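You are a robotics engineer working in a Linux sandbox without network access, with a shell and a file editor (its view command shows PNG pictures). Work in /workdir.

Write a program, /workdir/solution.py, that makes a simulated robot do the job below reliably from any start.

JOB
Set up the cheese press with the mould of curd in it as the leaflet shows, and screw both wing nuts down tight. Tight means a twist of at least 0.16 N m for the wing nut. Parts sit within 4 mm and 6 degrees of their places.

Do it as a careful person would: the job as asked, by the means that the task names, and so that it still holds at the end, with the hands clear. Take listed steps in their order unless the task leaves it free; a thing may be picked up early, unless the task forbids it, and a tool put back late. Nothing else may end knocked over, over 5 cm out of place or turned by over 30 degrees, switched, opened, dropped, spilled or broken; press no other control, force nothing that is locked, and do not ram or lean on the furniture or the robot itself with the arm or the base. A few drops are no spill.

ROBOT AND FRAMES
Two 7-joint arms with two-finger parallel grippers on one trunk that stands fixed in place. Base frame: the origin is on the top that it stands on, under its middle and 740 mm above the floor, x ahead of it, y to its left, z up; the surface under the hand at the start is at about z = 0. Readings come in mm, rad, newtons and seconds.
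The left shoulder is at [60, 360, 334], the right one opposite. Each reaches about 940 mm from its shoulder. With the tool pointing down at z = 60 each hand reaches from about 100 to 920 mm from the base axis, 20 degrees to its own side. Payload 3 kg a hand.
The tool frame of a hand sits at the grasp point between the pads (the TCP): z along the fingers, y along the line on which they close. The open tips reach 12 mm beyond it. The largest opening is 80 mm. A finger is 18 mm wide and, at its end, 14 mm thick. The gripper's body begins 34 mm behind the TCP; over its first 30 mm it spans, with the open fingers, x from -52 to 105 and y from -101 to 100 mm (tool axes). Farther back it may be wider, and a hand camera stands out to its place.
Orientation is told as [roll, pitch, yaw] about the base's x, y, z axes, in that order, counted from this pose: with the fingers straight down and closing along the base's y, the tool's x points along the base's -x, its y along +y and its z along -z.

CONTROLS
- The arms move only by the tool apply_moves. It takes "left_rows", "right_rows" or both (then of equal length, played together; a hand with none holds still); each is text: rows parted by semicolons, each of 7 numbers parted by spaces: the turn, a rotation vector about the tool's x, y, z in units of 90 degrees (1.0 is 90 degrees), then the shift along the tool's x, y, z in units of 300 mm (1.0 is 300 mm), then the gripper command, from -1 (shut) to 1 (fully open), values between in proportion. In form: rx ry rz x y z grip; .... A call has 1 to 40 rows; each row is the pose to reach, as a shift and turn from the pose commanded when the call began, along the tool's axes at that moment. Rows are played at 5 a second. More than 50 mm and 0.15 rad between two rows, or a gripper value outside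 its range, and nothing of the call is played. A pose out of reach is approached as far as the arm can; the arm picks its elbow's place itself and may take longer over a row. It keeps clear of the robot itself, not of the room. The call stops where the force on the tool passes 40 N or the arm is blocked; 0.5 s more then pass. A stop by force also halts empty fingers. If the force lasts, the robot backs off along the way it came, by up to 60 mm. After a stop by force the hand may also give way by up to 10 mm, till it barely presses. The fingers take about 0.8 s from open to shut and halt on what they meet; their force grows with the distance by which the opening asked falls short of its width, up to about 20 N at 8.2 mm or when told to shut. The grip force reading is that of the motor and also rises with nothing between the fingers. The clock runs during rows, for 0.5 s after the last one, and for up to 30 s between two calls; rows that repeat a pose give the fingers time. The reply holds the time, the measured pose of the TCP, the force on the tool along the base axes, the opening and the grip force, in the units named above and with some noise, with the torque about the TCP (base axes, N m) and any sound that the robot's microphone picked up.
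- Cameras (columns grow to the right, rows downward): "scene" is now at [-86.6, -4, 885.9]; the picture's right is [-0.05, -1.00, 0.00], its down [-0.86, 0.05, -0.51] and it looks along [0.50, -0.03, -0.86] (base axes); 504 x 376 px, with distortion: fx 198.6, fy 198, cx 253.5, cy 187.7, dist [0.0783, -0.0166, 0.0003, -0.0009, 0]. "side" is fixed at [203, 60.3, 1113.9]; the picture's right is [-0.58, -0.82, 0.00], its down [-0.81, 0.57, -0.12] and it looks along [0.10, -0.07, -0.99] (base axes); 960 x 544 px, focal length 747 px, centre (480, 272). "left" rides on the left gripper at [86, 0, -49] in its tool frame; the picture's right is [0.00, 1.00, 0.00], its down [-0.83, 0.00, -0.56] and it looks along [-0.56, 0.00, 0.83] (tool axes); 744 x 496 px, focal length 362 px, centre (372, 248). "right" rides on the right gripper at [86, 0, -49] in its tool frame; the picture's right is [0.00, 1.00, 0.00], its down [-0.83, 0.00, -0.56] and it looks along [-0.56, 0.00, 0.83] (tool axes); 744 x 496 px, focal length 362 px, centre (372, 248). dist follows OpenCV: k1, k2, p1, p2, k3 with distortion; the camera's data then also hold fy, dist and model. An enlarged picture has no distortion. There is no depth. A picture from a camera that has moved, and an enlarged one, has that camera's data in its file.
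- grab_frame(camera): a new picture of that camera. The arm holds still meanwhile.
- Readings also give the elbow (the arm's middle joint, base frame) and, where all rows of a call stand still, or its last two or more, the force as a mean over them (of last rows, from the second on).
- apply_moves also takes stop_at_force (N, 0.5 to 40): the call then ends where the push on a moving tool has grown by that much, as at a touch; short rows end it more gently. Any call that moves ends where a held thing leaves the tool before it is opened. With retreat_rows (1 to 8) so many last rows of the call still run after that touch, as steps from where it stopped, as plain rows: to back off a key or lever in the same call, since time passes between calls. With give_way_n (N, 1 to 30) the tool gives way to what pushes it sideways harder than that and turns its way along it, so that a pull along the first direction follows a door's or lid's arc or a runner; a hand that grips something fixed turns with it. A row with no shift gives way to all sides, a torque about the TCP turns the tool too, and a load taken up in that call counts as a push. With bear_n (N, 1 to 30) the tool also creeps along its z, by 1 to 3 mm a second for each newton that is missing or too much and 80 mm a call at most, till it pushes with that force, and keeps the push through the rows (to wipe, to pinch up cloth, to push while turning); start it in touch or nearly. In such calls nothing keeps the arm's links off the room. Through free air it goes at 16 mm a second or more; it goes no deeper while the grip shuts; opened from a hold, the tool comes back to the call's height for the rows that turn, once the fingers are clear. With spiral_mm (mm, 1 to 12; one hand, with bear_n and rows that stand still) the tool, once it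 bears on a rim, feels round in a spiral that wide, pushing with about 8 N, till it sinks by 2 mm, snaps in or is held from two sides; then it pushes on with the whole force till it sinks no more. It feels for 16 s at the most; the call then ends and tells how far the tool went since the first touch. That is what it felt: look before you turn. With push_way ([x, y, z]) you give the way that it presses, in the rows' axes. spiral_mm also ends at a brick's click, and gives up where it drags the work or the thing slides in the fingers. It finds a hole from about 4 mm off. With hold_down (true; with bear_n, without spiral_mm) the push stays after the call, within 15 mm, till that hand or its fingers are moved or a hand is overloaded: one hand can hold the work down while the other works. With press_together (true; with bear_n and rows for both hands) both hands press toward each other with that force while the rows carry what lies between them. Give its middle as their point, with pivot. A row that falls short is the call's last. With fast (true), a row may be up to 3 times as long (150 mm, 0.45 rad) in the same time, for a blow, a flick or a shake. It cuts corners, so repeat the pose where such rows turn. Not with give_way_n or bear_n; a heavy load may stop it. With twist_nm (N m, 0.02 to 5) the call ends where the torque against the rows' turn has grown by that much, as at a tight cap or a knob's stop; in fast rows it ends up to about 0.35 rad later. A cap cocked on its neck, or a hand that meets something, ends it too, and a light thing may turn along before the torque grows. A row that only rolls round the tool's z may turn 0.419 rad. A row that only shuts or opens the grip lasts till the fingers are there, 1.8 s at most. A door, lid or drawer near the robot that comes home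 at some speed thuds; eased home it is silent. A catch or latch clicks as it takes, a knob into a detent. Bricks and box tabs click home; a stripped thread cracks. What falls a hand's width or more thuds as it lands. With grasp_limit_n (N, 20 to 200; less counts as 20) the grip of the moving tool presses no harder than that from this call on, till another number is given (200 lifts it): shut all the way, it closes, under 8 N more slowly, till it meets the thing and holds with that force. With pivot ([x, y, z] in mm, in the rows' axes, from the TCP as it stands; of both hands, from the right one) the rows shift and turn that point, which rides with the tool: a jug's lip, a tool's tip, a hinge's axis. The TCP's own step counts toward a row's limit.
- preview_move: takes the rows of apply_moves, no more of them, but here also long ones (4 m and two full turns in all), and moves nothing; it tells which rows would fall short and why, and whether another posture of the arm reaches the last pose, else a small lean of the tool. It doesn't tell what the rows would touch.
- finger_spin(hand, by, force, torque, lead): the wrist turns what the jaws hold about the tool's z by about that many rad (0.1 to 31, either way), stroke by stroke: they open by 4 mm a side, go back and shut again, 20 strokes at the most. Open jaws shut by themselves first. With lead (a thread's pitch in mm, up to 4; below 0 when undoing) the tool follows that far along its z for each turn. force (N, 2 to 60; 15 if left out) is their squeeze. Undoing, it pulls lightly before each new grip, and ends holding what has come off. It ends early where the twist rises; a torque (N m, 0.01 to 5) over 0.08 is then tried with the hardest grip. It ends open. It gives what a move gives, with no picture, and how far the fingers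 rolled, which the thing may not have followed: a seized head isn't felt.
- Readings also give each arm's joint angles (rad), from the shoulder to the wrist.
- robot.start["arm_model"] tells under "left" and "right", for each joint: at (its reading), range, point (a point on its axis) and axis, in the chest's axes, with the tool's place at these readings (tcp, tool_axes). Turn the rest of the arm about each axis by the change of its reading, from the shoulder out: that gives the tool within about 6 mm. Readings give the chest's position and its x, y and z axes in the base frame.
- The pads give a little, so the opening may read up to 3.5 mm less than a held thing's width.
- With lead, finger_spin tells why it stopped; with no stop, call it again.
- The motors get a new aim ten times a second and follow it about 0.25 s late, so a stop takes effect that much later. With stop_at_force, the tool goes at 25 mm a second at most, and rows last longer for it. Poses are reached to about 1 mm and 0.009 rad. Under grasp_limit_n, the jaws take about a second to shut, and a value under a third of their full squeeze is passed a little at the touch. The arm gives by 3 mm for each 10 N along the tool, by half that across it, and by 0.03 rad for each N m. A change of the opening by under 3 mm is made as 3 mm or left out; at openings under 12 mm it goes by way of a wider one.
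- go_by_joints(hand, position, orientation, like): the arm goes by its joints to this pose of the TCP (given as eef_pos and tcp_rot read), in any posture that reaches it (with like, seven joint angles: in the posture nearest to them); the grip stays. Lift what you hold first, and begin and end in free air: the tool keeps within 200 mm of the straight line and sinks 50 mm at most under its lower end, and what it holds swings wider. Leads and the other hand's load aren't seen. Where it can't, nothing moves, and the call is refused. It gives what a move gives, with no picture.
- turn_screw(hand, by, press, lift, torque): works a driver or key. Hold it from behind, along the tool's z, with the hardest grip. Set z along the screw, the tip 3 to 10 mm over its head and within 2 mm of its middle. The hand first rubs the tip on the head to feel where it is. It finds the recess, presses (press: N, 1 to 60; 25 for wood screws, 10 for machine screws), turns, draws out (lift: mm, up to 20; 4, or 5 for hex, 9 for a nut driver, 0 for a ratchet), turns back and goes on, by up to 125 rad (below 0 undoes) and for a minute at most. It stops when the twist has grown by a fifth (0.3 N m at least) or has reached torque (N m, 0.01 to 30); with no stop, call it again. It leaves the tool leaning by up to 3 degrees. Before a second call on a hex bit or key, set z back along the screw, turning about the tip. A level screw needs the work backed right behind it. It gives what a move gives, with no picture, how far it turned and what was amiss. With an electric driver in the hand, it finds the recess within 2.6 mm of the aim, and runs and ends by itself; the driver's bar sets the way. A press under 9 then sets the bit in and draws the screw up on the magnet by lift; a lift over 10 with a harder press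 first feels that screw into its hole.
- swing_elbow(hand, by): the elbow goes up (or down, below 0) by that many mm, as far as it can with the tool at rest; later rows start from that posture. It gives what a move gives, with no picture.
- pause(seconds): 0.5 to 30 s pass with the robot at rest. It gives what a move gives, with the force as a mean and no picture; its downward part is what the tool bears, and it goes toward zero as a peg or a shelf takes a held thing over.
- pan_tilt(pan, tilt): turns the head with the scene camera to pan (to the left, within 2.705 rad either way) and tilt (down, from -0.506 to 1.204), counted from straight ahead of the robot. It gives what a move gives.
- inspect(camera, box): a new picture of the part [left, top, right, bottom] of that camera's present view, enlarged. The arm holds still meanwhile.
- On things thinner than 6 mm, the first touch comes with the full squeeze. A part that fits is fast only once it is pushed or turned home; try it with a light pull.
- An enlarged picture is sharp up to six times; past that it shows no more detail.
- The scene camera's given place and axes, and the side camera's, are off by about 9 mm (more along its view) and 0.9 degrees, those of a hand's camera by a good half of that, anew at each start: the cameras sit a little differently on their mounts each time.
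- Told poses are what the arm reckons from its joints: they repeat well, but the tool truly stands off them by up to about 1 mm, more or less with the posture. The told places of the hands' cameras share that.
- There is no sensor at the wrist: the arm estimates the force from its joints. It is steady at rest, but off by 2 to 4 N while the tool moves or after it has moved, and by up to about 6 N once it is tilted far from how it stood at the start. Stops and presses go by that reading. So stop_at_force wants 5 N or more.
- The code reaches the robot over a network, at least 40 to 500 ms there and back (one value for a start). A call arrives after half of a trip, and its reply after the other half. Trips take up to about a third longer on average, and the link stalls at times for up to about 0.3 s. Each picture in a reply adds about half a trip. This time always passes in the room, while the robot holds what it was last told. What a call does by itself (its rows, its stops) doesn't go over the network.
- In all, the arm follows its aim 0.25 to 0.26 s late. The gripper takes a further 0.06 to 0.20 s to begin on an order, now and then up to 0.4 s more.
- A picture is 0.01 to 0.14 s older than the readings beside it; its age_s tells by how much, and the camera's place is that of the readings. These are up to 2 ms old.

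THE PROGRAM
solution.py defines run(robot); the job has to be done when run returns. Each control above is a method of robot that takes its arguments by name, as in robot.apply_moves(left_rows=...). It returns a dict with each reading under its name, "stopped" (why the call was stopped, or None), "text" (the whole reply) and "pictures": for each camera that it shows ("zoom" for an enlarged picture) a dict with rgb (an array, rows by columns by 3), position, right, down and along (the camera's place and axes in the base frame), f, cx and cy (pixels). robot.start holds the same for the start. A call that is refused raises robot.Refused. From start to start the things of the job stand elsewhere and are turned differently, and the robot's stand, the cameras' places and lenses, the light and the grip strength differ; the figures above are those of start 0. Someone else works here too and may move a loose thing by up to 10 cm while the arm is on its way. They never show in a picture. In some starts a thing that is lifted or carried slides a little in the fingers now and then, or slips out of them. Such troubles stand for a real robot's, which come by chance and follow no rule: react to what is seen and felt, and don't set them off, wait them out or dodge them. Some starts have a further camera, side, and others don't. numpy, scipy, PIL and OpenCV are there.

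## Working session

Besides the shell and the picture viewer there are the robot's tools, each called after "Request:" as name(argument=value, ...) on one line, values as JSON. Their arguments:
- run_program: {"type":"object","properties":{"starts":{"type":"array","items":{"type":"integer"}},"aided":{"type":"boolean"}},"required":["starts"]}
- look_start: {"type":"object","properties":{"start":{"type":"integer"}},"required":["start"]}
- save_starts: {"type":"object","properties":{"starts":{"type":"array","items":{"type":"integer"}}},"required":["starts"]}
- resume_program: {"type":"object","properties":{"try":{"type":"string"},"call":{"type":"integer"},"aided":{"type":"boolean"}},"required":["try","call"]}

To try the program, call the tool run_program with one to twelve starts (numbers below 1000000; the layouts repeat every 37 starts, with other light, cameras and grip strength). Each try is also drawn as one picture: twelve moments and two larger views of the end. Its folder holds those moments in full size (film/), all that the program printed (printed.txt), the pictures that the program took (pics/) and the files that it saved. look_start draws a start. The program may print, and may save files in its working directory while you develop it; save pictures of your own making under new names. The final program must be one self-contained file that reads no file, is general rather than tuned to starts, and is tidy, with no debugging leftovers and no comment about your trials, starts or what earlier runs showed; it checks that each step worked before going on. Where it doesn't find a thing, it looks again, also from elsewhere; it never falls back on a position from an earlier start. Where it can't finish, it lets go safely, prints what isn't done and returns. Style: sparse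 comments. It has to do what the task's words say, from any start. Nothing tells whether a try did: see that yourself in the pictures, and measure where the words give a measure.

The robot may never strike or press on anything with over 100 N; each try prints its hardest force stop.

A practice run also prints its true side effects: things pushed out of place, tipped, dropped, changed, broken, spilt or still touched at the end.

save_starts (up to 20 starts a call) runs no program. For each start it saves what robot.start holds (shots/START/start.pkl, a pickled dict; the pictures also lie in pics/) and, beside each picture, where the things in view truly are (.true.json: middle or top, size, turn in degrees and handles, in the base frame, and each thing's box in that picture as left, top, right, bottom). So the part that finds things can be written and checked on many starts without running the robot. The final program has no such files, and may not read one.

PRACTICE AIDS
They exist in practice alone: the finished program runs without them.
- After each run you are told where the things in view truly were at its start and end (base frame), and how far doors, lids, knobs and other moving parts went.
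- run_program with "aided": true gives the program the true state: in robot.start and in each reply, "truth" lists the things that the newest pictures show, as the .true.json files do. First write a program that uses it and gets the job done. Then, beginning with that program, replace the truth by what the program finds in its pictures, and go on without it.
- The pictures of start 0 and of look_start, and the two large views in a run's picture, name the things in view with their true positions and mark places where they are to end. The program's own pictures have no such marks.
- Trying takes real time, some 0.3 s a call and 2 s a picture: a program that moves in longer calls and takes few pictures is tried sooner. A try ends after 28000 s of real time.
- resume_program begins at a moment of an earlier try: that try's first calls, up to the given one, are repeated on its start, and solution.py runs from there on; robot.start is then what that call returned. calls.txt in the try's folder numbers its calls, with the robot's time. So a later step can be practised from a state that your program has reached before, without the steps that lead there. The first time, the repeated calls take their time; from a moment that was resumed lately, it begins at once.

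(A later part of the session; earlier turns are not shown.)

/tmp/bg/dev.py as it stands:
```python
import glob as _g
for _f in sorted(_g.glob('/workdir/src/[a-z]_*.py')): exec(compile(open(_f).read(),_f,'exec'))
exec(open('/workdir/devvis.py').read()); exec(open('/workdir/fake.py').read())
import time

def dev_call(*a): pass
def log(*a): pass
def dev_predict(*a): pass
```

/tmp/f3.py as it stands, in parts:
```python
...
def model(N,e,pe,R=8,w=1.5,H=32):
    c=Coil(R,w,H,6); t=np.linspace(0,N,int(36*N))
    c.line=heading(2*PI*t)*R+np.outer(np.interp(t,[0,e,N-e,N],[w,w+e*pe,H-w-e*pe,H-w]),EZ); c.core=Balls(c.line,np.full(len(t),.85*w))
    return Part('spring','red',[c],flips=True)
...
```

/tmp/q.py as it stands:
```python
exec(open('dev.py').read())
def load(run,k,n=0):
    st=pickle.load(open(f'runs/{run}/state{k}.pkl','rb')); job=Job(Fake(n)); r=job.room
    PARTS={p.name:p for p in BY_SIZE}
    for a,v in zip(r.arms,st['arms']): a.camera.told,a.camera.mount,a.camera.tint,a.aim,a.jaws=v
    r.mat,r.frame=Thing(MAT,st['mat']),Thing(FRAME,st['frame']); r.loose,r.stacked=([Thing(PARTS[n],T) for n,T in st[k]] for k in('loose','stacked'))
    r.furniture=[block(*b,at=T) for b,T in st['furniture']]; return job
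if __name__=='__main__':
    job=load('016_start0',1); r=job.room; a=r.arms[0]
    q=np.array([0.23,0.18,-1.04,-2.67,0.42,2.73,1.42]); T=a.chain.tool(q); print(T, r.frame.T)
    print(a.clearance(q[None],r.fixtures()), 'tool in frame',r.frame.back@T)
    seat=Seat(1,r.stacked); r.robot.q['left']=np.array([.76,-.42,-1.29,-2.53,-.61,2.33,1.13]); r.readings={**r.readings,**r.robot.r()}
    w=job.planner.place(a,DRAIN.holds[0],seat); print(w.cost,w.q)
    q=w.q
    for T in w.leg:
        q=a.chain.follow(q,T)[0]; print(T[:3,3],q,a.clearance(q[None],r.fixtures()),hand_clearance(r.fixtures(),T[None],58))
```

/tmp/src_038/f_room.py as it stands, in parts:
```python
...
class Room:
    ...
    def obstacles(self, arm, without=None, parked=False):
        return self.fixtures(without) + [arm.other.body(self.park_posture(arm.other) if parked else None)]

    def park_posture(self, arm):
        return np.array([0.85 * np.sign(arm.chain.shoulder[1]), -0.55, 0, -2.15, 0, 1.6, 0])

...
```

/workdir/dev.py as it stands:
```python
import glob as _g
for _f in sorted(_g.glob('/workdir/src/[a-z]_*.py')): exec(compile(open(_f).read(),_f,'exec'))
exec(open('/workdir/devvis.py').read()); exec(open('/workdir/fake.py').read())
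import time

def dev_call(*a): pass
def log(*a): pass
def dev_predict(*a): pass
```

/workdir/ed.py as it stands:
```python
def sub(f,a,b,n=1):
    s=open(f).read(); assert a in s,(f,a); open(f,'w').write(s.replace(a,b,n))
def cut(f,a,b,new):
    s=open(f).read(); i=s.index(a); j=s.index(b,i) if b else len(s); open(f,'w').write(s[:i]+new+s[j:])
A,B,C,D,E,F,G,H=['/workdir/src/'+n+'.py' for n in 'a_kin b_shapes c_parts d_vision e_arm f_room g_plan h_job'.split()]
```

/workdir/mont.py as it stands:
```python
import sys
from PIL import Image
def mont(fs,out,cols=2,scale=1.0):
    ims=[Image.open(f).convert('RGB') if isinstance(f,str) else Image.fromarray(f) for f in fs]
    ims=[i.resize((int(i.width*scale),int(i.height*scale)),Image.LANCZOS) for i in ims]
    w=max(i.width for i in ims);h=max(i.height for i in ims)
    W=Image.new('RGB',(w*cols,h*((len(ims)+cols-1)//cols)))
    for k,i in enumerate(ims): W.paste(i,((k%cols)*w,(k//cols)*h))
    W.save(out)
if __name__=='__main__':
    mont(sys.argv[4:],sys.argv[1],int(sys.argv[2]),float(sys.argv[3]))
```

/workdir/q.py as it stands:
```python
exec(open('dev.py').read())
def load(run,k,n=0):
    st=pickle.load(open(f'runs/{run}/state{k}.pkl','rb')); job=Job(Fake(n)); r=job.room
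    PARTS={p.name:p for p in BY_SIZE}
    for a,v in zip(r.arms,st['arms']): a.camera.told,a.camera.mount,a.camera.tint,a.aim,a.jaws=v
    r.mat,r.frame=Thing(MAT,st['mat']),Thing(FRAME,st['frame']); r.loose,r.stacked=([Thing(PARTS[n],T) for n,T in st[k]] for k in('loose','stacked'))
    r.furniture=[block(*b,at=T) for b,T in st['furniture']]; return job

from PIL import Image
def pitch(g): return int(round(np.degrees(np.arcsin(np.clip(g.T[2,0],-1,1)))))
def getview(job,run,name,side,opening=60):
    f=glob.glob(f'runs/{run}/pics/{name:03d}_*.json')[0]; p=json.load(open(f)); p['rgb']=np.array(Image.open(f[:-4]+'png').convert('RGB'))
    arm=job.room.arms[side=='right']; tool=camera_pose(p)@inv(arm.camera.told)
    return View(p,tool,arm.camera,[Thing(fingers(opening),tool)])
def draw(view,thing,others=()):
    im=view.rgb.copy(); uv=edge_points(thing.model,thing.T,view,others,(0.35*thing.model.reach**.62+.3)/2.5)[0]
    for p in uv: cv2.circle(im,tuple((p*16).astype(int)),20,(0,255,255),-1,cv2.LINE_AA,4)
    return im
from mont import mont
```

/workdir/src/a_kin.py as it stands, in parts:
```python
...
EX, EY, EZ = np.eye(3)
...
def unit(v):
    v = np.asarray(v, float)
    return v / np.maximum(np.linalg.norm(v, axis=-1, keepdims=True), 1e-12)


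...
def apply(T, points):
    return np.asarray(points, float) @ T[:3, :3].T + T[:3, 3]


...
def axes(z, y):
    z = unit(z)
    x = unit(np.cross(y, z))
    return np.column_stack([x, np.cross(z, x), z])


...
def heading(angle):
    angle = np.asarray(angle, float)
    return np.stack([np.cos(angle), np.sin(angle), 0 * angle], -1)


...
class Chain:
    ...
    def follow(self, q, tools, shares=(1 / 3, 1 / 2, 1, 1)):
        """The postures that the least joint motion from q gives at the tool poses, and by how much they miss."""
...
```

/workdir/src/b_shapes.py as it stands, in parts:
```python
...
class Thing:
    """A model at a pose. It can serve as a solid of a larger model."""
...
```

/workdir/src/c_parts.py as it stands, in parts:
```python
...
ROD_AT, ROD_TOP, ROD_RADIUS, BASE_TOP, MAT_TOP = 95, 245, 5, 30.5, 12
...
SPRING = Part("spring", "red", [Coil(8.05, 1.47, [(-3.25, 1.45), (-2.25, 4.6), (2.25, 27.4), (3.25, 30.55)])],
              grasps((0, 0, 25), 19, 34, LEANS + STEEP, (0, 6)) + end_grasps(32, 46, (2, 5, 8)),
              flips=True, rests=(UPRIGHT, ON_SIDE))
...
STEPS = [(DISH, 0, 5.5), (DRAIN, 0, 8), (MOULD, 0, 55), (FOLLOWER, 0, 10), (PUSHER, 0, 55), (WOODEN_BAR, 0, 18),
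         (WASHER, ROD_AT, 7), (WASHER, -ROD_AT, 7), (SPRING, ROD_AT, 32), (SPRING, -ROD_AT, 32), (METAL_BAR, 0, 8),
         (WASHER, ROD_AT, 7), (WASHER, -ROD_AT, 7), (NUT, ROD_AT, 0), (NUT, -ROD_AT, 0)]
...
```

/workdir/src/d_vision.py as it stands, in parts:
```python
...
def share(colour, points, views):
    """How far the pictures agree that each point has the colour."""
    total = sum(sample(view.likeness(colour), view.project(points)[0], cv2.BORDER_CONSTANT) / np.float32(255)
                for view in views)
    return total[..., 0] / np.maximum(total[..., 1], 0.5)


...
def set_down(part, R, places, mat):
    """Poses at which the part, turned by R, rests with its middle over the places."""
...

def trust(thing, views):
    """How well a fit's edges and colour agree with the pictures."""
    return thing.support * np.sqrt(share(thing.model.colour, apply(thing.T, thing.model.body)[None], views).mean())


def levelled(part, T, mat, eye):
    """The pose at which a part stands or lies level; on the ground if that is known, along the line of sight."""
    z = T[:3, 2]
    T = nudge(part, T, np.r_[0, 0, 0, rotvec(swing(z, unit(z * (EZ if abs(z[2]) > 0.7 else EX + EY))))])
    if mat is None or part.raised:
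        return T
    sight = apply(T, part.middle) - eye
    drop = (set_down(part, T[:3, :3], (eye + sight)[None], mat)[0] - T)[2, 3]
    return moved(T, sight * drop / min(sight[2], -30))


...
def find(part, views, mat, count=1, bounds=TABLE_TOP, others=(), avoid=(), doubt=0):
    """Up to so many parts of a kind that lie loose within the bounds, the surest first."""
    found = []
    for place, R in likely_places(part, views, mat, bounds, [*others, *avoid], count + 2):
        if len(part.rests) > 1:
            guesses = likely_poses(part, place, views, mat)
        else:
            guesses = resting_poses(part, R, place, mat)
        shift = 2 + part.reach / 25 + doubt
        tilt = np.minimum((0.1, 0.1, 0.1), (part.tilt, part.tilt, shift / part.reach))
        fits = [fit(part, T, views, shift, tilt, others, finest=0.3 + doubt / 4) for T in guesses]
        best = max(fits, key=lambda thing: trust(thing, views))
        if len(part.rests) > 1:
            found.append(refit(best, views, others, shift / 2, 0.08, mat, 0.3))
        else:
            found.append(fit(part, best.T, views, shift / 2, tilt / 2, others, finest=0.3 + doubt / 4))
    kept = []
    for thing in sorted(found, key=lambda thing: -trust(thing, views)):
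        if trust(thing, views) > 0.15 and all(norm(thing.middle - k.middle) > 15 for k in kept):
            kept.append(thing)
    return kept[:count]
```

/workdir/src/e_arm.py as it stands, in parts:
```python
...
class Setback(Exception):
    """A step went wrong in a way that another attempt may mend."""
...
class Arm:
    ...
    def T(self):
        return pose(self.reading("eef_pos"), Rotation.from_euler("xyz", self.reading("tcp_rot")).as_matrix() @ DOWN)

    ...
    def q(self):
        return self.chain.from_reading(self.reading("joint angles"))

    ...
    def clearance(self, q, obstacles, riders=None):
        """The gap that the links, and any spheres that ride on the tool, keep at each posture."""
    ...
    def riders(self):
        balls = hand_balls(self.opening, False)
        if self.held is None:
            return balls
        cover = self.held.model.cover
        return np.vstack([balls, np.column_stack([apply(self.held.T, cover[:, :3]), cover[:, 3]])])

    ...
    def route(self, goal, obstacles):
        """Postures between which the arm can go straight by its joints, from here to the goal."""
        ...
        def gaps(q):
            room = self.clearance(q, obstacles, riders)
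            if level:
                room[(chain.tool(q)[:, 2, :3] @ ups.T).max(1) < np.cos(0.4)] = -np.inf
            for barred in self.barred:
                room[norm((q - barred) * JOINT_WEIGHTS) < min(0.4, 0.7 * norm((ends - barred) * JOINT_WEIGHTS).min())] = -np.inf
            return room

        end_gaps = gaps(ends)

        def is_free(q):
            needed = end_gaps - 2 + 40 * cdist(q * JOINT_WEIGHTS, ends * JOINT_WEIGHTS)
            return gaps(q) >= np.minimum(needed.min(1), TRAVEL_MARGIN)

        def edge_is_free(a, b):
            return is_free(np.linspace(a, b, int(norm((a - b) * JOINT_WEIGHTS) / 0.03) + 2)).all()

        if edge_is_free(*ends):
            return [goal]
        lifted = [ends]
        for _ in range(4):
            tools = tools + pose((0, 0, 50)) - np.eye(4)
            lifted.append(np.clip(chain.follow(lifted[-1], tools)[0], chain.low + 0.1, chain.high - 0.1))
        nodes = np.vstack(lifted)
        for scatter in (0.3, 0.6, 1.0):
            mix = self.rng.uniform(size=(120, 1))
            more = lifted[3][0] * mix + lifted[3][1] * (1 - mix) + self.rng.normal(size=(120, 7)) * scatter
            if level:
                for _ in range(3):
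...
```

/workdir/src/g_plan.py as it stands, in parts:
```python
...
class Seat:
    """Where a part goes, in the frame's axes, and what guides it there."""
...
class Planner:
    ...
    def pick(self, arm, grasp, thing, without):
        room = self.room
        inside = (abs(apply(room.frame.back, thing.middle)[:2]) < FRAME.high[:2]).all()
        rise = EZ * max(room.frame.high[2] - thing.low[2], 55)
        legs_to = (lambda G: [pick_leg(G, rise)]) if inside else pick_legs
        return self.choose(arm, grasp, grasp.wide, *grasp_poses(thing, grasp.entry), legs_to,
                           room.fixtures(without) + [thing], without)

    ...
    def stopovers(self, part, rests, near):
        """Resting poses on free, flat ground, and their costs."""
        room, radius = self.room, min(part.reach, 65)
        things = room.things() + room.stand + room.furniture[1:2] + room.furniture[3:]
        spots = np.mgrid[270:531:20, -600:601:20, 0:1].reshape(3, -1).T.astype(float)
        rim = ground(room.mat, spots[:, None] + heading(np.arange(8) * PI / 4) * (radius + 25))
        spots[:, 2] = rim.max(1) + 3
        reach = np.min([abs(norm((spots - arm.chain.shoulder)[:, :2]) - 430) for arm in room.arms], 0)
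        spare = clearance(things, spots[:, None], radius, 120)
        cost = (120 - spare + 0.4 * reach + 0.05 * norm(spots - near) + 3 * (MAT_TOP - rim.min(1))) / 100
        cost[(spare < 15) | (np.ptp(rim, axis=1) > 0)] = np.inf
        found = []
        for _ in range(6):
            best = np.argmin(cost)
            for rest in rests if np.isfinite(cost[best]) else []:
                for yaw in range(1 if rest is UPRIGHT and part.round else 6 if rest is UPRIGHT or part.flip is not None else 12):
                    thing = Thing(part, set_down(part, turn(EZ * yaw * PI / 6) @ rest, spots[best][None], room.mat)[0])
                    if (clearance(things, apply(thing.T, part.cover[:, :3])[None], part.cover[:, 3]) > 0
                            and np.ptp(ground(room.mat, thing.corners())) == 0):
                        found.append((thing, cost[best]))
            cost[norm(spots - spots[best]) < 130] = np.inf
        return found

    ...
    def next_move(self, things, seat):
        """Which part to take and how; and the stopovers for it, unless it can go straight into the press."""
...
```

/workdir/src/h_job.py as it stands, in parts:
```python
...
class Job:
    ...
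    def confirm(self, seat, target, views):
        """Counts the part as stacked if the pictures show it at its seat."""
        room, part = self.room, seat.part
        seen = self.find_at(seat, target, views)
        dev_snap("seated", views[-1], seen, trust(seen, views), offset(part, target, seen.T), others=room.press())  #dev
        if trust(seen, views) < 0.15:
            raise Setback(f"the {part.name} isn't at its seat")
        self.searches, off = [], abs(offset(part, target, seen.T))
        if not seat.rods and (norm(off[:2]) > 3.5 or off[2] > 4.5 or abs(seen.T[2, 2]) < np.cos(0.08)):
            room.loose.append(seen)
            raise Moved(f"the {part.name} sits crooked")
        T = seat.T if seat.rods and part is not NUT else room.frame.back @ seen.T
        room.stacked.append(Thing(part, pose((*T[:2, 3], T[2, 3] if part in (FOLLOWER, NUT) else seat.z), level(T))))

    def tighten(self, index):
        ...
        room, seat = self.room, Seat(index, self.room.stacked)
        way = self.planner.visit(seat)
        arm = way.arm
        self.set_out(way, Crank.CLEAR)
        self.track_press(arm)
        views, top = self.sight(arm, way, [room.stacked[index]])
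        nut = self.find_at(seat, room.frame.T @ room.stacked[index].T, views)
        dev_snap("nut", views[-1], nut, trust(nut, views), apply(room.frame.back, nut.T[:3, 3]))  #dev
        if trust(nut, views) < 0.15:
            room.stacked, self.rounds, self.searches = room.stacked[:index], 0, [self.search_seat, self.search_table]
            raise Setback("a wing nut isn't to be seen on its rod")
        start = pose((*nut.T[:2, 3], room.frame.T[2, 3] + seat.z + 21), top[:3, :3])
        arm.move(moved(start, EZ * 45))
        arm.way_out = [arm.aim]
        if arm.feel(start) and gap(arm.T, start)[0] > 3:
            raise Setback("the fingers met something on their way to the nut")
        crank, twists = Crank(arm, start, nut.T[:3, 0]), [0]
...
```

Request:
run_program(starts=[1,3,5,6])

```text
start 1: the program ran to its end; ended at 169 s after 84 calls; force stops 0; side effects: none; picture: runs/039_start1/film.png
truly, at the start (base frame, mm): cheese press frame middle [318.0, 53.0, 135.0], turned 1.0 degrees; whey dish middle [305.0, 325.0, 24.0], turned -90.0 degrees; drain plate middle [462.0, 325.0, 23.0], turned -90.0 degrees; mould of curd middle [472.0, -225.0, 55.0], turned -90.0 degrees; round follower middle [187.0, -173.0, 20.0], turned -143.0 degrees; pusher block middle [313.0, -232.0, 40.0], turned 168.0 degrees; wooden press bar middle [380.0, 208.0, 31.0], turned 0.0 degrees; metal top bar middle [380.0, -128.0, 26.0], turned 0.0 degrees; thick washer middle [260.0, -320.0, 24.0], turned -90.0 degrees; thick washer middle [366.0, -320.0, 24.0], turned -90.0 degrees; pressure spring middle [197.0, 439.0, 10.0], turned -94.0 degrees; thick washer middle [313.0, -320.0, 24.0], turned -90.0 degrees; thick washer middle [419.0,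 -320.0, 24.0], turned -90.0 degrees; pressure spring middle [325.0, 430.0, 28.0], turned -90.0 degrees; wing nut middle [401.0, 458.0, 22.0], turned -88.0 degrees; wing nut middle [490.0, 427.0, 24.0], turned -90.0 degrees
truly, at the end (base frame, mm): cheese press frame middle [318.0, 53.0, 135.0], turned 1.0 degrees; whey dish middle [305.0, 325.0, 24.0], turned -90.0 degrees; drain plate middle [462.0, 325.0, 23.0], turned -90.0 degrees; mould of curd middle [472.0, -225.0, 55.0], turned -90.0 degrees; round follower middle [187.0, -173.0, 20.0], turned -143.0 degrees; pusher block middle [313.0, -232.0, 40.0], turned 168.0 degrees; wooden press bar middle [380.0, 208.0, 31.0], turned 0.0 degrees; metal top bar middle [380.0, -128.0, 26.0], turned 0.0 degrees; thick washer middle [260.0, -320.0, 24.0], turned -90.0 degrees; thick washer middle [366.0, -320.0, 24.0], turned -90.0 degrees; pressure spring middle [197.0, 439.0, 10.0], turned -94.0 degrees; thick washer middle [313.0, -320.0, 24.0], turned -90.0 degrees; thick washer middle [419.0, -320.0, 24.0], turned -90.0 degrees; pressure spring middle [325.0, 430.0, 28.0], turned -90.0 degrees; wing nut middle [371.0, 600.0, 12.0], turned 180.0 degrees; wing nut middle [490.0, 427.0, 24.0], turned -90.0 degrees

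start 3: the program ran to its end; ended at 237 s after 116 calls; force stops 0; side effects: none; picture: runs/039_start3/film.png
truly, at the start (base frame, mm): cheese press frame middle [268.0, -10.0, 135.0], turned -90.0 degrees; whey dish middle [255.0, 275.0, 24.0], turned -90.0 degrees; drain plate middle [412.0, 275.0, 23.0], turned -90.0 degrees; mould of curd middle [422.0, -275.0, 55.0], turned -90.0 degrees; round follower middle [128.0, -217.0, 14.0], turned -75.0 degrees; pusher block middle [477.0, -417.0, 40.0], turned -179.0 degrees; wooden press bar middle [330.0, 158.0, 31.0], turned 0.0 degrees; metal top bar middle [330.0, -178.0, 26.0], turned 0.0 degrees; thick washer middle [210.0, -370.0, 24.0], turned -90.0 degrees; thick washer middle [316.0, -370.0, 24.0], turned -90.0 degrees; pressure spring middle [120.0, 105.0, 16.0], turned 19.0 degrees; thick washer middle [263.0, -370.0, 24.0], turned -90.0 degrees; thick washer middle [369.0, -370.0, 24.0], turned -90.0 degrees; pressure spring middle [310.0, 440.0, 10.0], turned -1.0 degrees; wing nut middle [350.0, 387.0, 22.0], turned 150.0 degrees; wing nut middle [440.0, 377.0, 24.0], turned -90.0 degrees
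truly, at the end (base frame, mm): cheese press frame middle [268.0, -10.0, 135.0], turned -90.0 degrees; whey dish middle [255.0, 275.0, 24.0], turned -90.0 degrees; drain plate middle [412.0, 275.0, 23.0], turned -90.0 degrees; mould of curd middle [422.0, -275.0, 55.0], turned -90.0 degrees; round follower middle [128.0, -217.0, 14.0], turned -75.0 degrees; pusher block middle [477.0, -417.0, 40.0], turned -179.0 degrees; wooden press bar middle [330.0, 158.0, 31.0], turned 0.0 degrees; metal top bar middle [330.0, -178.0, 26.0], turned 0.0 degrees; thick washer middle [210.0, -370.0, 24.0], turned -90.0 degrees; thick washer middle [316.0, -370.0, 24.0], turned -90.0 degrees; pressure spring middle [432.0, -580.0, 16.0], turned 155.0 degrees; thick washer middle [263.0, -370.0, 24.0], turned -90.0 degrees; thick washer middle [369.0, -370.0, 24.0], turned -90.0 degrees; pressure spring middle [310.0, 440.0, 10.0], turned -1.0 degrees; wing nut middle [330.0, 600.0, 12.0], turned -120.0 degrees; wing nut middle [440.0, 377.0, 24.0], turned -90.0 degrees

start 5: the program ran to its end; ended at 232 s after 136 calls; force stops 0; side effects: press spring0 on the floor; picture: runs/039_start5/film.png
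truly, at the start (base frame, mm): cheese press frame middle [307.0, 1.0, 135.0], turned -11.0 degrees; whey dish middle [305.0, 325.0, 24.0], turned -90.0 degrees; drain plate middle [462.0, 325.0, 23.0], turned -90.0 degrees; mould of curd middle [527.0, -247.0, 55.0], turned 80.0 degrees; round follower middle [180.0, -175.0, 20.0], turned -178.0 degrees; pusher block middle [471.0, -418.0, 20.0], turned 3.0 degrees; wooden press bar middle [380.0, 208.0, 31.0], turned 0.0 degrees; metal top bar middle [380.0, -128.0, 26.0], turned 0.0 degrees; thick washer middle [260.0, -320.0, 24.0], turned -90.0 degrees; thick washer middle [366.0, -320.0, 24.0], turned -90.0 degrees; pressure spring middle [177.0, 228.0, 16.0], turned 88.0 degrees; thick washer middle [313.0, -320.0, 24.0], turned -90.0 degrees; thick washer middle [419.0, -320.0, 24.0], turned -90.0 degrees; pressure spring middle [376.0, 456.0, 28.0], turned -72.0 degrees; wing nut middle [420.0, 427.0, 24.0], turned -90.0 degrees; wing nut middle [498.0, 460.0, 22.0], turned -145.0 degrees
truly, at the end (base frame, mm): cheese press frame middle [307.0, 1.0, 135.0], turned -11.0 degrees; whey dish middle [305.0, 325.0, 24.0], turned -90.0 degrees; drain plate middle [462.0, 325.0, 23.0], turned -90.0 degrees; mould of curd middle [527.0, -247.0, 55.0], turned 80.0 degrees; round follower middle [180.0, -175.0, 20.0], turned -178.0 degrees; pusher block middle [489.0, -461.0, 28.0], turned 176.0 degrees; wooden press bar middle [380.0, 208.0, 31.0], turned 0.0 degrees; metal top bar middle [380.0, -128.0, 26.0], turned 0.0 degrees; thick washer middle [260.0, -320.0, 24.0], turned -90.0 degrees; thick washer middle [366.0, -320.0, 24.0], turned -90.0 degrees; pressure spring middle [845.0, -782.0, -730.0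], turned 0.0 degrees; thick washer middle [313.0, -320.0, 24.0], turned -90.0 degrees; thick washer middle [419.0, -320.0, 24.0], turned -90.0 degrees; pressure spring middle [376.0, 456.0, 28.0], turned -72.0 degrees; wing nut middle [420.0, 427.0, 24.0], turned -90.0 degrees; wing nut middle [390.0, 600.0, 12.0], turned 60.0 degrees

start 6: the program ran to its end; ended at 489 s after 230 calls; force stops 0; side effects: press pusher on the floor; press nut0 on the floor; picture: runs/039_start6/film.png
truly, at the start (base frame, mm): cheese press frame middle [318.0, 140.0, 135.0], turned -90.0 degrees; whey dish middle [194.0, 556.0, 20.0], turned -165.0 degrees; drain plate middle [462.0, 425.0, 23.0], turned -90.0 degrees; mould of curd middle [532.0, -131.0, 55.0], turned -150.0 degrees; round follower middle [179.0, -58.0, 14.0], turned 130.0 degrees; pusher block middle [566.0, -254.0, 20.0], turned -89.0 degrees; wooden press bar middle [380.0, 308.0, 31.0], turned 0.0 degrees; metal top bar middle [380.0, -28.0, 26.0], turned 0.0 degrees; thick washer middle [260.0, -220.0, 24.0], turned -90.0 degrees; thick washer middle [366.0, -220.0, 24.0], turned -90.0 degrees; pressure spring middle [193.0, 282.0, 10.0], turned -91.0 degrees; thick washer middle [313.0, -220.0, 24.0], turned -90.0 degrees; thick washer middle [419.0, -220.0, 24.0], turned -90.0 degrees; pressure spring middle [309.0, 587.0, 10.0], turned -1.0 degrees; wing nut middle [435.0, 549.0, 22.0], turned -67.0 degrees; wing nut middle [517.0, 551.0, 22.0], turned -100.0 degrees
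truly, at the end (base frame, mm): cheese press frame middle [318.0, 140.0, 135.0], turned -90.0 degrees; whey dish middle [194.0, 556.0, 20.0], turned -165.0 degrees; drain plate middle [462.0, 425.0, 23.0], turned -90.0 degrees; mould of curd middle [532.0, -131.0, 55.0], turned -150.0 degrees; round follower middle [179.0, -58.0, 14.0], turned 130.0 degrees; pusher block middle [268.0, -597.0, -720.0], turned -150.0 degrees; wooden press bar middle [380.0, 308.0, 31.0], turned 0.0 degrees; metal top bar middle [380.0, -28.0, 26.0], turned 0.0 degrees; thick washer middle [260.0, -220.0, 24.0], turned -90.0 degrees; thick washer middle [366.0, -220.0, 24.0], turned -90.0 degrees; pressure spring middle [193.0, 282.0, 10.0], turned -91.0 degrees; thick washer middle [313.0, -220.0, 24.0], turned -90.0 degrees; thick washer middle [419.0, -220.0, 24.0], turned -90.0 degrees; pressure spring middle [330.0, 501.0, 22.0], turned -120.0 degrees; wing nut middle [430.0, -579.0, -728.0], turned 60.0 degrees; wing nut middle [489.0, -420.0, 12.0], turned -60.0 degrees
```

```bash
cd /workdir; for s in 1 3 5 6; do echo "#### $s"; grep -v "locate\|posture" runs/039_start$s/log.txt | cut -c1-210 | sed 's/stop apply_moves the force on the tool changed by as much as was as/touch/' | awk '{k=$0; sub(/\[[0-9]+\]/,"",k); if(k!=p)print; p=k}'; done
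```

```text
#### 1
[46] === STEP 0 whey dish
[46] === STEP 8 spring
[46] === STEP 9 spring
[46] SETBACK no arm can take the spring where it lies
[46] SETBACK FAILED no arm can take the spring where it lies
[46] === STEP 13 wing nut
[46] === STEP 14 wing nut
[90]   drift left [ 1.48  0.19 -0.73 -2.67  2.17  3.28 -1.44] -> [ 1.66  0.14 -1.16 -2.75  2.24  3.18 -1.75] got [ 1.71  0.15 -1.2  -2.77  2.18  3.17 -1.69]
[97] pick wing nut left [399.66 457.22  21.57] tilt 90.00 pitch 70.00
[100] opening 49.20 49.50
[104]   s5 hold 0.73/94 0.73 [-0.43  0.24 -0.01 -0.15  0.03  0.08]
[117]   touch [ 0.9 -2.7  1.3]
[119] put down wing nut [410.17 600.32  12.15] [-0.    0.39  0.92]
[128]   s7 search 0.69/96 0.57
[141] pick wing nut left [414.43 593.41  11.76] tilt 0.00 pitch 0.00
[144] opening 49.50 49.50
[148]   s11 hold 0.60/83 0.60 [-0.13  0.24 -0.36 -0.2  -0.19 -0.06]
[148] can place 0.77
[156] no touch
[158] put down wing nut [370.16 599.92  12.15] [ 0. -0.  1.]
[164] === STEP 4 pusher
#### 3
[35] === STEP 0 whey dish
[35] === STEP 8 spring
[35] === STEP 9 spring
[60] SETBACK no free way for the left arm
[66] SETBACK no free way for the right arm
[66] SETBACK no free way for the left arm
[66] SETBACK no free way for the right arm
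[66] SETBACK no free way for the left arm
[102]   s2 search 0.54/232 0.45
[113] pick spring right [120.75 106.28  16.3 ] tilt 0.00 pitch 0.00
[115] opening 19.00 19
[118]   s5 hold 0.44/305 0.44 [ 0.7  -0.71  0.11 -0.11 -0.57 -0.01]
[118] can place 1.08
[136] no touch
[137] put down spring [ 430.43 -580.26   16.  ] [0. 0. 1.]
[142] === STEP 13 wing nut
[142] === STEP 14 wing nut
[173] pick wing nut left [350.39 387.52  21.73] tilt 90.00 pitch 60.00
[176] opening 49.00 49.50
[179]   s10 hold 0.68/85 0.68 [ 0.07 -0.29  0.08  0.46 -0.2  -0.4 ]
[190]   touch [0.4 1.5 0.7]
[192] put down wing nut [330.08 599.89  12.15] [0.   0.2  0.98]
[212] pick wing nut left [331.92 600.46  12.02] tilt 0.00 pitch 0.00
[214] opening 49.20 49.50
[217]   s15 hold 0.62/83 0.62 [ 0.09 -0.35 -0.12 -0.38 -0.09  0.02]
[217] can place 0.51
[225] no touch
[227] put down wing nut [330.12 600.02  12.15] [0. 0. 1.]
[232] === STEP 4 pusher
#### 5
[40] === STEP 0 whey dish
[40] === STEP 8 spring
[40] === STEP 9 spring
[80] pick spring right [176.15 228.1   16.19] tilt 0.00 pitch 15.00
[81] opening 19.40 19
[85]   s5 hold 0.52/257 0.52 [ 1.25  0.36  0.27  0.08 -0.36  0.02]
[85] can place 0.48
[97]   touch [-0.7 -0.2  0.9]
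[99] put down spring [ 430.94 -580.03   16.  ] [ 0. -0.  1.]
[101]   SOUND heard: thud, thud
[104] === STEP 13 wing nut
[104] === STEP 14 wing nut
[124] pick wing nut left [498.44 460.09  21.56] tilt 89.99 pitch -40.00
[127] opening 49.20 49.50
[130]   s10 hold 0.58/48 0.58 [ 0.13 -0.25  0.02  0.16 -0.21 -0.12]
[142]   touch [0.8 1.  0.7]
[144] put down wing nut [390.4  599.6   12.15] [0.01 0.2  0.98]
[161] pick wing nut left [390.22 601.49  11.67] tilt 0.00 pitch 0.00
[164] opening 49.60 49.50
[167]   s15 hold 0.60/83 0.60 [ 0.51 -0.27  0.08  0.28 -0.39 -0.25]
[167] can place 0.35
[176] no touch
[178] put down wing nut [390.07 599.96  12.15] [ 0. -0.  1.]
[182] === STEP 4 pusher
[201]   s20 search 0.76/73 0.30
[204] pick pusher right [ 471.01 -417.2    19.04] tilt 90.00 pitch 58.00
[206] opening 39.00 39.80
[210]   s21 hold 0.86/23 0.86 [ 0.28  0.49  0.02  0.04 -0.07  0.06]
[210] can place 0.65
[222]   touch [0.9 1.4 0.8]
[224] put down pusher [ 489.94 -460.38   27.5 ] [-0. -0.  1.]
#### 6
[49] === STEP 0 whey dish
[49] === STEP 8 spring
[89]   s5 search 0.54/335 0.41
[94] pick spring left [309.68 586.74   9.35] tilt 90.00 pitch -50.00
[96] opening 19.20 19
[100]   s6 hold 0.57/331 0.57 [ 0.18  0.11 -0.02 -0.04  0.34  0.04]
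[100] can place 0.41
[108]   drift left [ 0.13  0.12  0.06 -2.61  0.51  2.11  0.32] -> [ 0.15  0.33  0.09 -2.6   0.6   2.3   0.22] got [ 0.23  0.34  0.02 -2.6   0.63  2.29  0.2 ]
[110] no touch
[112] put down spring [330.02 500.42  21.45] [ 0.82 -0.57  0.01]
[118] === STEP 9 spring
[118] SETBACK no arm can take the spring where it lies
[118] SETBACK FAILED no arm can take the spring where it lies
[118] === STEP 13 wing nut
[156]   drift left [ 0.58  0.21 -0.25 -2.55 -0.95  3.    1.44] -> [ 0.62  0.25 -0.19 -2.48 -0.87  2.95  1.44] got [ 0.56  0.25 -0.14 -2.47 -0.89  2.93  1.46]
[170]   touch [-0.9 -1.1  3.2]
[170] skim True -5.25 -5.25
[171] pick wing nut left [516.07 547.71  20.37] tilt 90.00 pitch 70.00
[174] opening 48.20 49.50
[178]   s11 hold 0.64/91 0.64 [ 0.31 -0.17  0.06  0.27  0.23 -0.36]
[192] no touch
[194] put down wing nut [470.03 200.01  21.42] [-0.26  0.97 -0.  ]
[239]   touch [-0.3  0.9  0.5]
[239] skim True -3.55 -3.55
[240] pick wing nut right [470.95 200.48  21.89] tilt 90.00 pitch 70.00
[243] opening 48.30 49.50
[248]   s16 hold 0.65/92 0.65 [-0.3  -0.32  0.22 -0.28 -0.03 -0.16]
[260] no touch
[262] put down wing nut [ 490.08 -419.56   12.15] [-0.11  0.37  0.92]
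[270]   s18 search 0.54/95 0.40
[285] pick wing nut right [ 492.73 -410.15   12.38] tilt 0.00 pitch 0.00
[288] opening 49.40 49.50
[292]   s22 hold 0.55/84 0.55 [-0.02 -0.3  -0.    0.12 -0.35 -0.11]
[292] can place 0.62
[301]   touch [-0.4  0.7  0.5]
[304] put down wing nut [ 489.65 -419.88   12.15] [-0.   -0.01  1.  ]
[309] === STEP 14 wing nut
[342] skim False -5.79 -6.00
[344] pick wing nut left [435.26 545.66  21.12] tilt 90.00 pitch 70.00
[347] opening 48.20 49.50
[351]   s27 hold 0.72/92 0.72 [-0.3  -0.21  0.05 -0.64  0.31  0.4 ]
[368] no touch
[370] put down wing nut [ 409.75 -119.98   24.15] [-0.11  0.37  0.92]
[389]   s29 search 0.60/95 0.56
[404] pick wing nut right [ 406.01 -122.92   24.12] tilt 0.00 pitch 0.00
[407] opening 49.40 49.50
[411]   s33 hold 0.55/84 0.55 [-0.37 -0.32 -0.29  0.42 -0.29 -0.02]
[411] can place 0.44
[422] no touch
[424]   SOUND heard: thud
[425] put down wing nut [ 429.79 -579.62   12.15] [ 0. -0.  1.]
[430] === STEP 4 pusher
[448]   s38 search 0.74/80 0.31
[452] pick pusher right [ 566.18 -253.29   20.01] tilt 90.00 pitch 66.00
[455] opening 38.60 39.80
[459]   s39 hold 0.83/23 0.83 [ 0.02 -0.34 -0.07 -0.02  0.07 -0.04]
[459] SETBACK the pusher isn't held as it should be
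[472] no touch
[473]   SOUND heard: thud, thud
[474] put down pusher [ 269.91 -600.26   20.  ] [-0.28  0.96 -0.  ]
[481]   s41 search 0.06/83 0.00
[481] SETBACK the pusher is no longer where it was
[481] SETBACK FAILED lost
```

```bash
cd /workdir && python3 mont.py /tmp/m.png 3 0.5 runs/039_start6/s0{37,38,39}.jpg runs/039_start5/s0{19,20,21}.jpg; cat > /tmp/f4.py <<'E'
exec(open('/workdir/q.py').read())
job=load('039_start3',0,3); r=job.room; P=job.planner
for a in r.arms: r.robot.q[a.side]=r.park_posture(a)
r.readings={**r.readings,**r.robot.r()}
for j in range(8): r.stacked.append(Thing(STEPS[j][0],Seat(j,r.stacked).T))
seat=Seat(8,r.stacked); th=[t for t in r.loose if t.model is SPRING and t.middle[0]<200]
for i in range(6):
    thing,way,stop=P.next_move(th,seat); a=way.arm; a.jaws=way.grasp.wide; r.robot.op[a.side]=way.grasp.wide; r.readings={**r.readings,**r.robot.r()}
    obs=r.obstacles(a); g=lambda o:a.clearance(way.q[None],o,a.riders())[0]
    print(a.side,pitch(way.grasp),way.cost,way.q,way.leg[0][:3,3],'gap',g(obs),[(i,g([o]).round(1).item()) for i,o in enumerate(obs) if g([o])<20])
    t0=time.time()
    try: print(len(a.route(way.q,obs)),time.time()-t0)
    except Setback as e: print(e,time.time()-t0)
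    P.tried.append((a,way.bottom))
E
python3 /tmp/f4.py
```

```text
left 15 1.4728298128053463 [ 0.275  0.451 -1.595 -2.761 -2.434  3.482  0.426] [124.025 109.626 107.639] gap 12.593204194469294 [(0, 12.6)]
no free way for the left arm 2.217040538787842
left 15 1.641405081499388 [-0.344 -0.147 -0.806 -2.887  2.411  3.269  0.633] [116.031 110.912 107.639] gap 7.121247822470849 [(0, 7.1), (1, 15.6), (2, 15.6), (3, 15.6), (4, 15.6), (5, 15.6), (6, 15.6), (7, 15.6), (8, 15.6), (9, 15.6), (10, 15.6), (11, 15.6), (12, 15.6), (13, 15.6), (14, 15.6), (15, 15.6), (16, 15.6), (17, 15.6), (18, 15.6), (19, 15.6), (20, 15.6), (21, 15.6), (22, 15.6), (23, 15.6), (24, 15.6), (25, 15.6), (26, 15.6), (27, 15.6), (28, 15.6), (29, 15.6), (30, 15.6), (31, 15.6), (32, 15.6), (33, 15.6), (34, 15.6), (35, 15.6), (36, 15.6), (37, 15.6), (38, 15.6)]
no free way for the left arm 2.4148130416870117
left 15 1.6434015805903057 [ 0.345  0.312 -1.653 -2.777 -2.628  3.383  0.348] [122.678 110.722 107.639] gap 16.878647262483533 [(0, 16.9)]
no free way for the left arm 2.080928325653076
right 15 1.4854084065619297 [ 0.145  1.025  1.327 -2.21  -1.012  1.897  0.832] [121.094 111.432 107.639] gap 12.042522622937724 [(0, 12.0), (35, 18.7)]
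no free way for the right arm 2.18306827545166
right 0 1.703778475456026 [ 0.007  1.02   1.376 -2.392 -1.296  2.089 -1.627] [119.19  105.06  108.127] gap 3.4663977416787617 [(0, 3.5)]
2 0.32952308654785156
left 15 1.7251887973827107 [ 0.206  0.55  -1.515 -2.715 -2.395  3.581  0.675] [125.042 108.219 107.639] gap 15.120361613997886 [(0, 15.1)]
no free way for the left arm 2.3124868869781494
```

View /tmp/m.png

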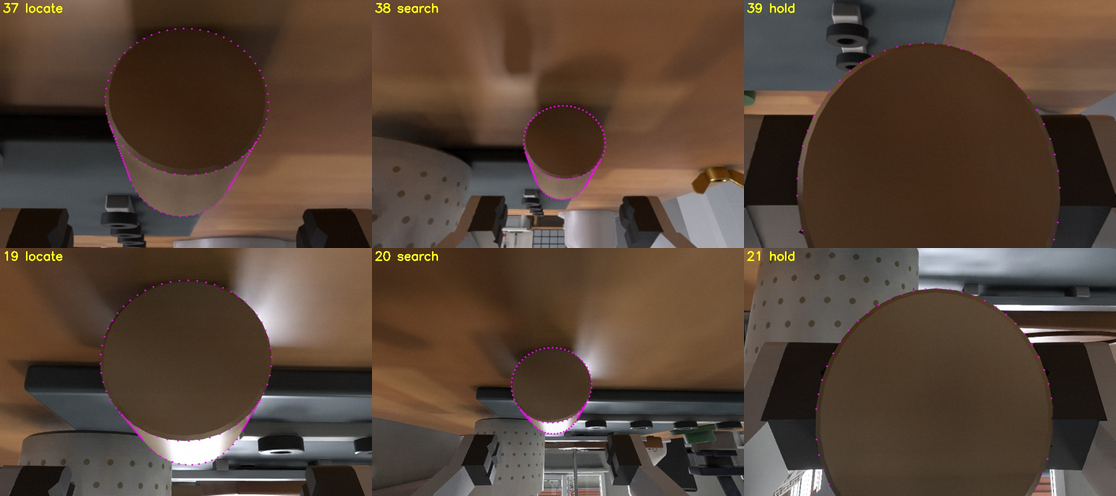

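```bash
cd /workdir && rm extra.py.old 2>/dev/null; mv extra.py extra_small.py; python3 - <<'E'
from ed import *
cut(D,'def trust(thing, views):','def levelled(','''def trust(thing, views, least=0.15):
    """How well a fit's edges and colour agree with the pictures. In shadow the colour tells little."""
    colour = share(thing.model.colour, apply(thing.T, thing.model.body)[None], views).mean()
    return thing.support * np.sqrt(max(colour, least))


''')
sub(D,'best = max(fits, key=lambda thing: trust(thing, views))','best = max(fits, key=lambda thing: trust(thing, views, 0))')
sub(D,'''    for thing in sorted(found, key=lambda thing: -trust(thing, views)):
        if trust(thing, views) > 0.15''','''    for thing in sorted(found, key=lambda thing: -trust(thing, views, 0)):
        if trust(thing, views, 0) > 0.15''')
sub(H,'''        if trust(seen, views) < 0.15:
            raise Setback(f"the {part.name} isn't at its seat")''','''        if trust(seen, views, 0.05) < 0.15:
            raise Setback(f"the {part.name} isn't at its seat")''')
sub(H,'if trust(nut, views) < 0.15:','if trust(nut, views, 0.05) < 0.15:')
cut(E,'        lifted = [ends]\n','            if level:\n                for _ in range(3)','''        aways = 50 * unit([EZ, EZ + EX, EZ + EY, EZ - EY, EZ - EX, EZ + 3 * EX])
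        lifted, tools = [np.tile(ends, (len(aways), 1))], np.tile(tools, (len(aways), 1, 1))
        for _ in range(4):
            tools[:, :3, 3] += np.repeat(aways, 2, 0)
            lifted.append(np.clip(chain.follow(lifted[-1], tools)[0], chain.low + 0.1, chain.high - 0.1))
        nodes = np.vstack([ends] + lifted[1:])
        for scatter, widening in ((0.3, 40), (0.6, 40), (1.0, 20), (0.5, 8)):
            mix = self.rng.uniform(size=(120, 1))
            more = lifted[3][0] * mix + lifted[3][1] * (1 - mix) + self.rng.normal(size=(120, 7)) * scatter
''')
sub(E,'''        end_gaps = gaps(ends)
''','''        end_gaps, widening = gaps(ends), 40
''')
sub(E,'end_gaps - 2 + 40 * cdist','end_gaps - 2 + widening * cdist')
sub(G,'''        """Resting poses on free, flat ground, and their costs."""''','''        """Resting poses on free, flat ground on the mat or close beside it, and their costs."""''')
sub(G,'''        spots = np.mgrid[270:531:20, -600:601:20, 0:1].reshape(3, -1).T.astype(float)
''','''        spots = apply(room.mat.T, np.mgrid[-120:121:20, -500:501:20, 0:1].reshape(3, -1).T)
''')
sub(G,'+ 3 * (MAT_TOP - rim.min(1)))','+ 6 * (MAT_TOP - rim.min(1)))')
E
python3 /tmp/f4.py | cut -c1-120; cat > /tmp/f5.py <<'E'
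exec(open('/workdir/q.py').read())
job=load('038_start1',9,1); r=job.room; P=job.planner; seat=Seat(9,r.stacked)
old=[t for t in r.loose if t.model is SPRING][0]; r.loose.remove(old)
for dx,dy,yaw in [(0,0,-4),(1.5,0,-4),(-1.5,1,-6),(0,-1,-2)]:
    th=Thing(SPRING,set_down(SPRING,axes(heading(np.radians(yaw)),EZ),np.array([[197.+dx,439+dy,0]]),r.mat)[0]); r.loose.append(th)
    print([(pitch(g),g.width,a.side[0],round(w.cost,1)) for g in SPRING.holds for a in r.arms for w in [P.pick(a,g,th,th)] if w.arm])
    try: t,w,s=P.next_move([th],seat); print(w.arm.side,pitch(w.grasp),w.grasp.width,w.q,s is None)
    except Setback as e: print(e)
    r.loose.remove(th)
E
python3 /tmp/f5.py
```

```text
left 15 1.4728298128053463 [ 0.275  0.451 -1.595 -2.761 -2.434  3.482  0.426] [124.025 109.626 107.639] gap 12.593204194
no free way for the left arm 3.749256134033203
left 15 1.641405081499388 [-0.344 -0.147 -0.806 -2.887  2.411  3.269  0.633] [116.031 110.912 107.639] gap 7.12124782247
no free way for the left arm 3.4348700046539307
left 15 1.6434015805903057 [ 0.345  0.312 -1.653 -2.777 -2.628  3.383  0.348] [122.678 110.722 107.639] gap 16.878647262
no free way for the left arm 3.530540943145752
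right 15 1.4854084065619297 [ 0.145  1.025  1.327 -2.21  -1.012  1.897  0.832] [121.094 111.432 107.639] gap 12.04252262
no free way for the right arm 3.700356960296631
right 0 1.703778475456026 [ 0.007  1.02   1.376 -2.392 -1.296  2.089 -1.627] [119.19  105.06  108.127] gap 3.46639774167
2 2.601947784423828
left 15 1.7251887973827107 [ 0.206  0.55  -1.515 -2.715 -2.395  3.581  0.675] [125.042 108.219 107.639] gap 15.120361613
no free way for the left arm 3.760666608810425
[(78, 19, 'l', np.float64(2.0))]
left 78 19 [ 1.021  0.173 -0.797 -2.795 -2.724  3.605 -0.107] False
[(78, 19, 'l', np.float64(2.0))]
left 78 19 [ 1.022  0.176 -0.8   -2.791 -2.72   3.608 -0.113] False
[(78, 19, 'l', np.float64(2.0))]
left 78 19 [ 1.013  0.167 -0.794 -2.802 -2.717  3.601 -0.084] False
[(78, 19, 'l', np.float64(2.0))]
left 78 19 [ 1.028  0.174 -0.795 -2.792 -2.735  3.606 -0.123] False
```

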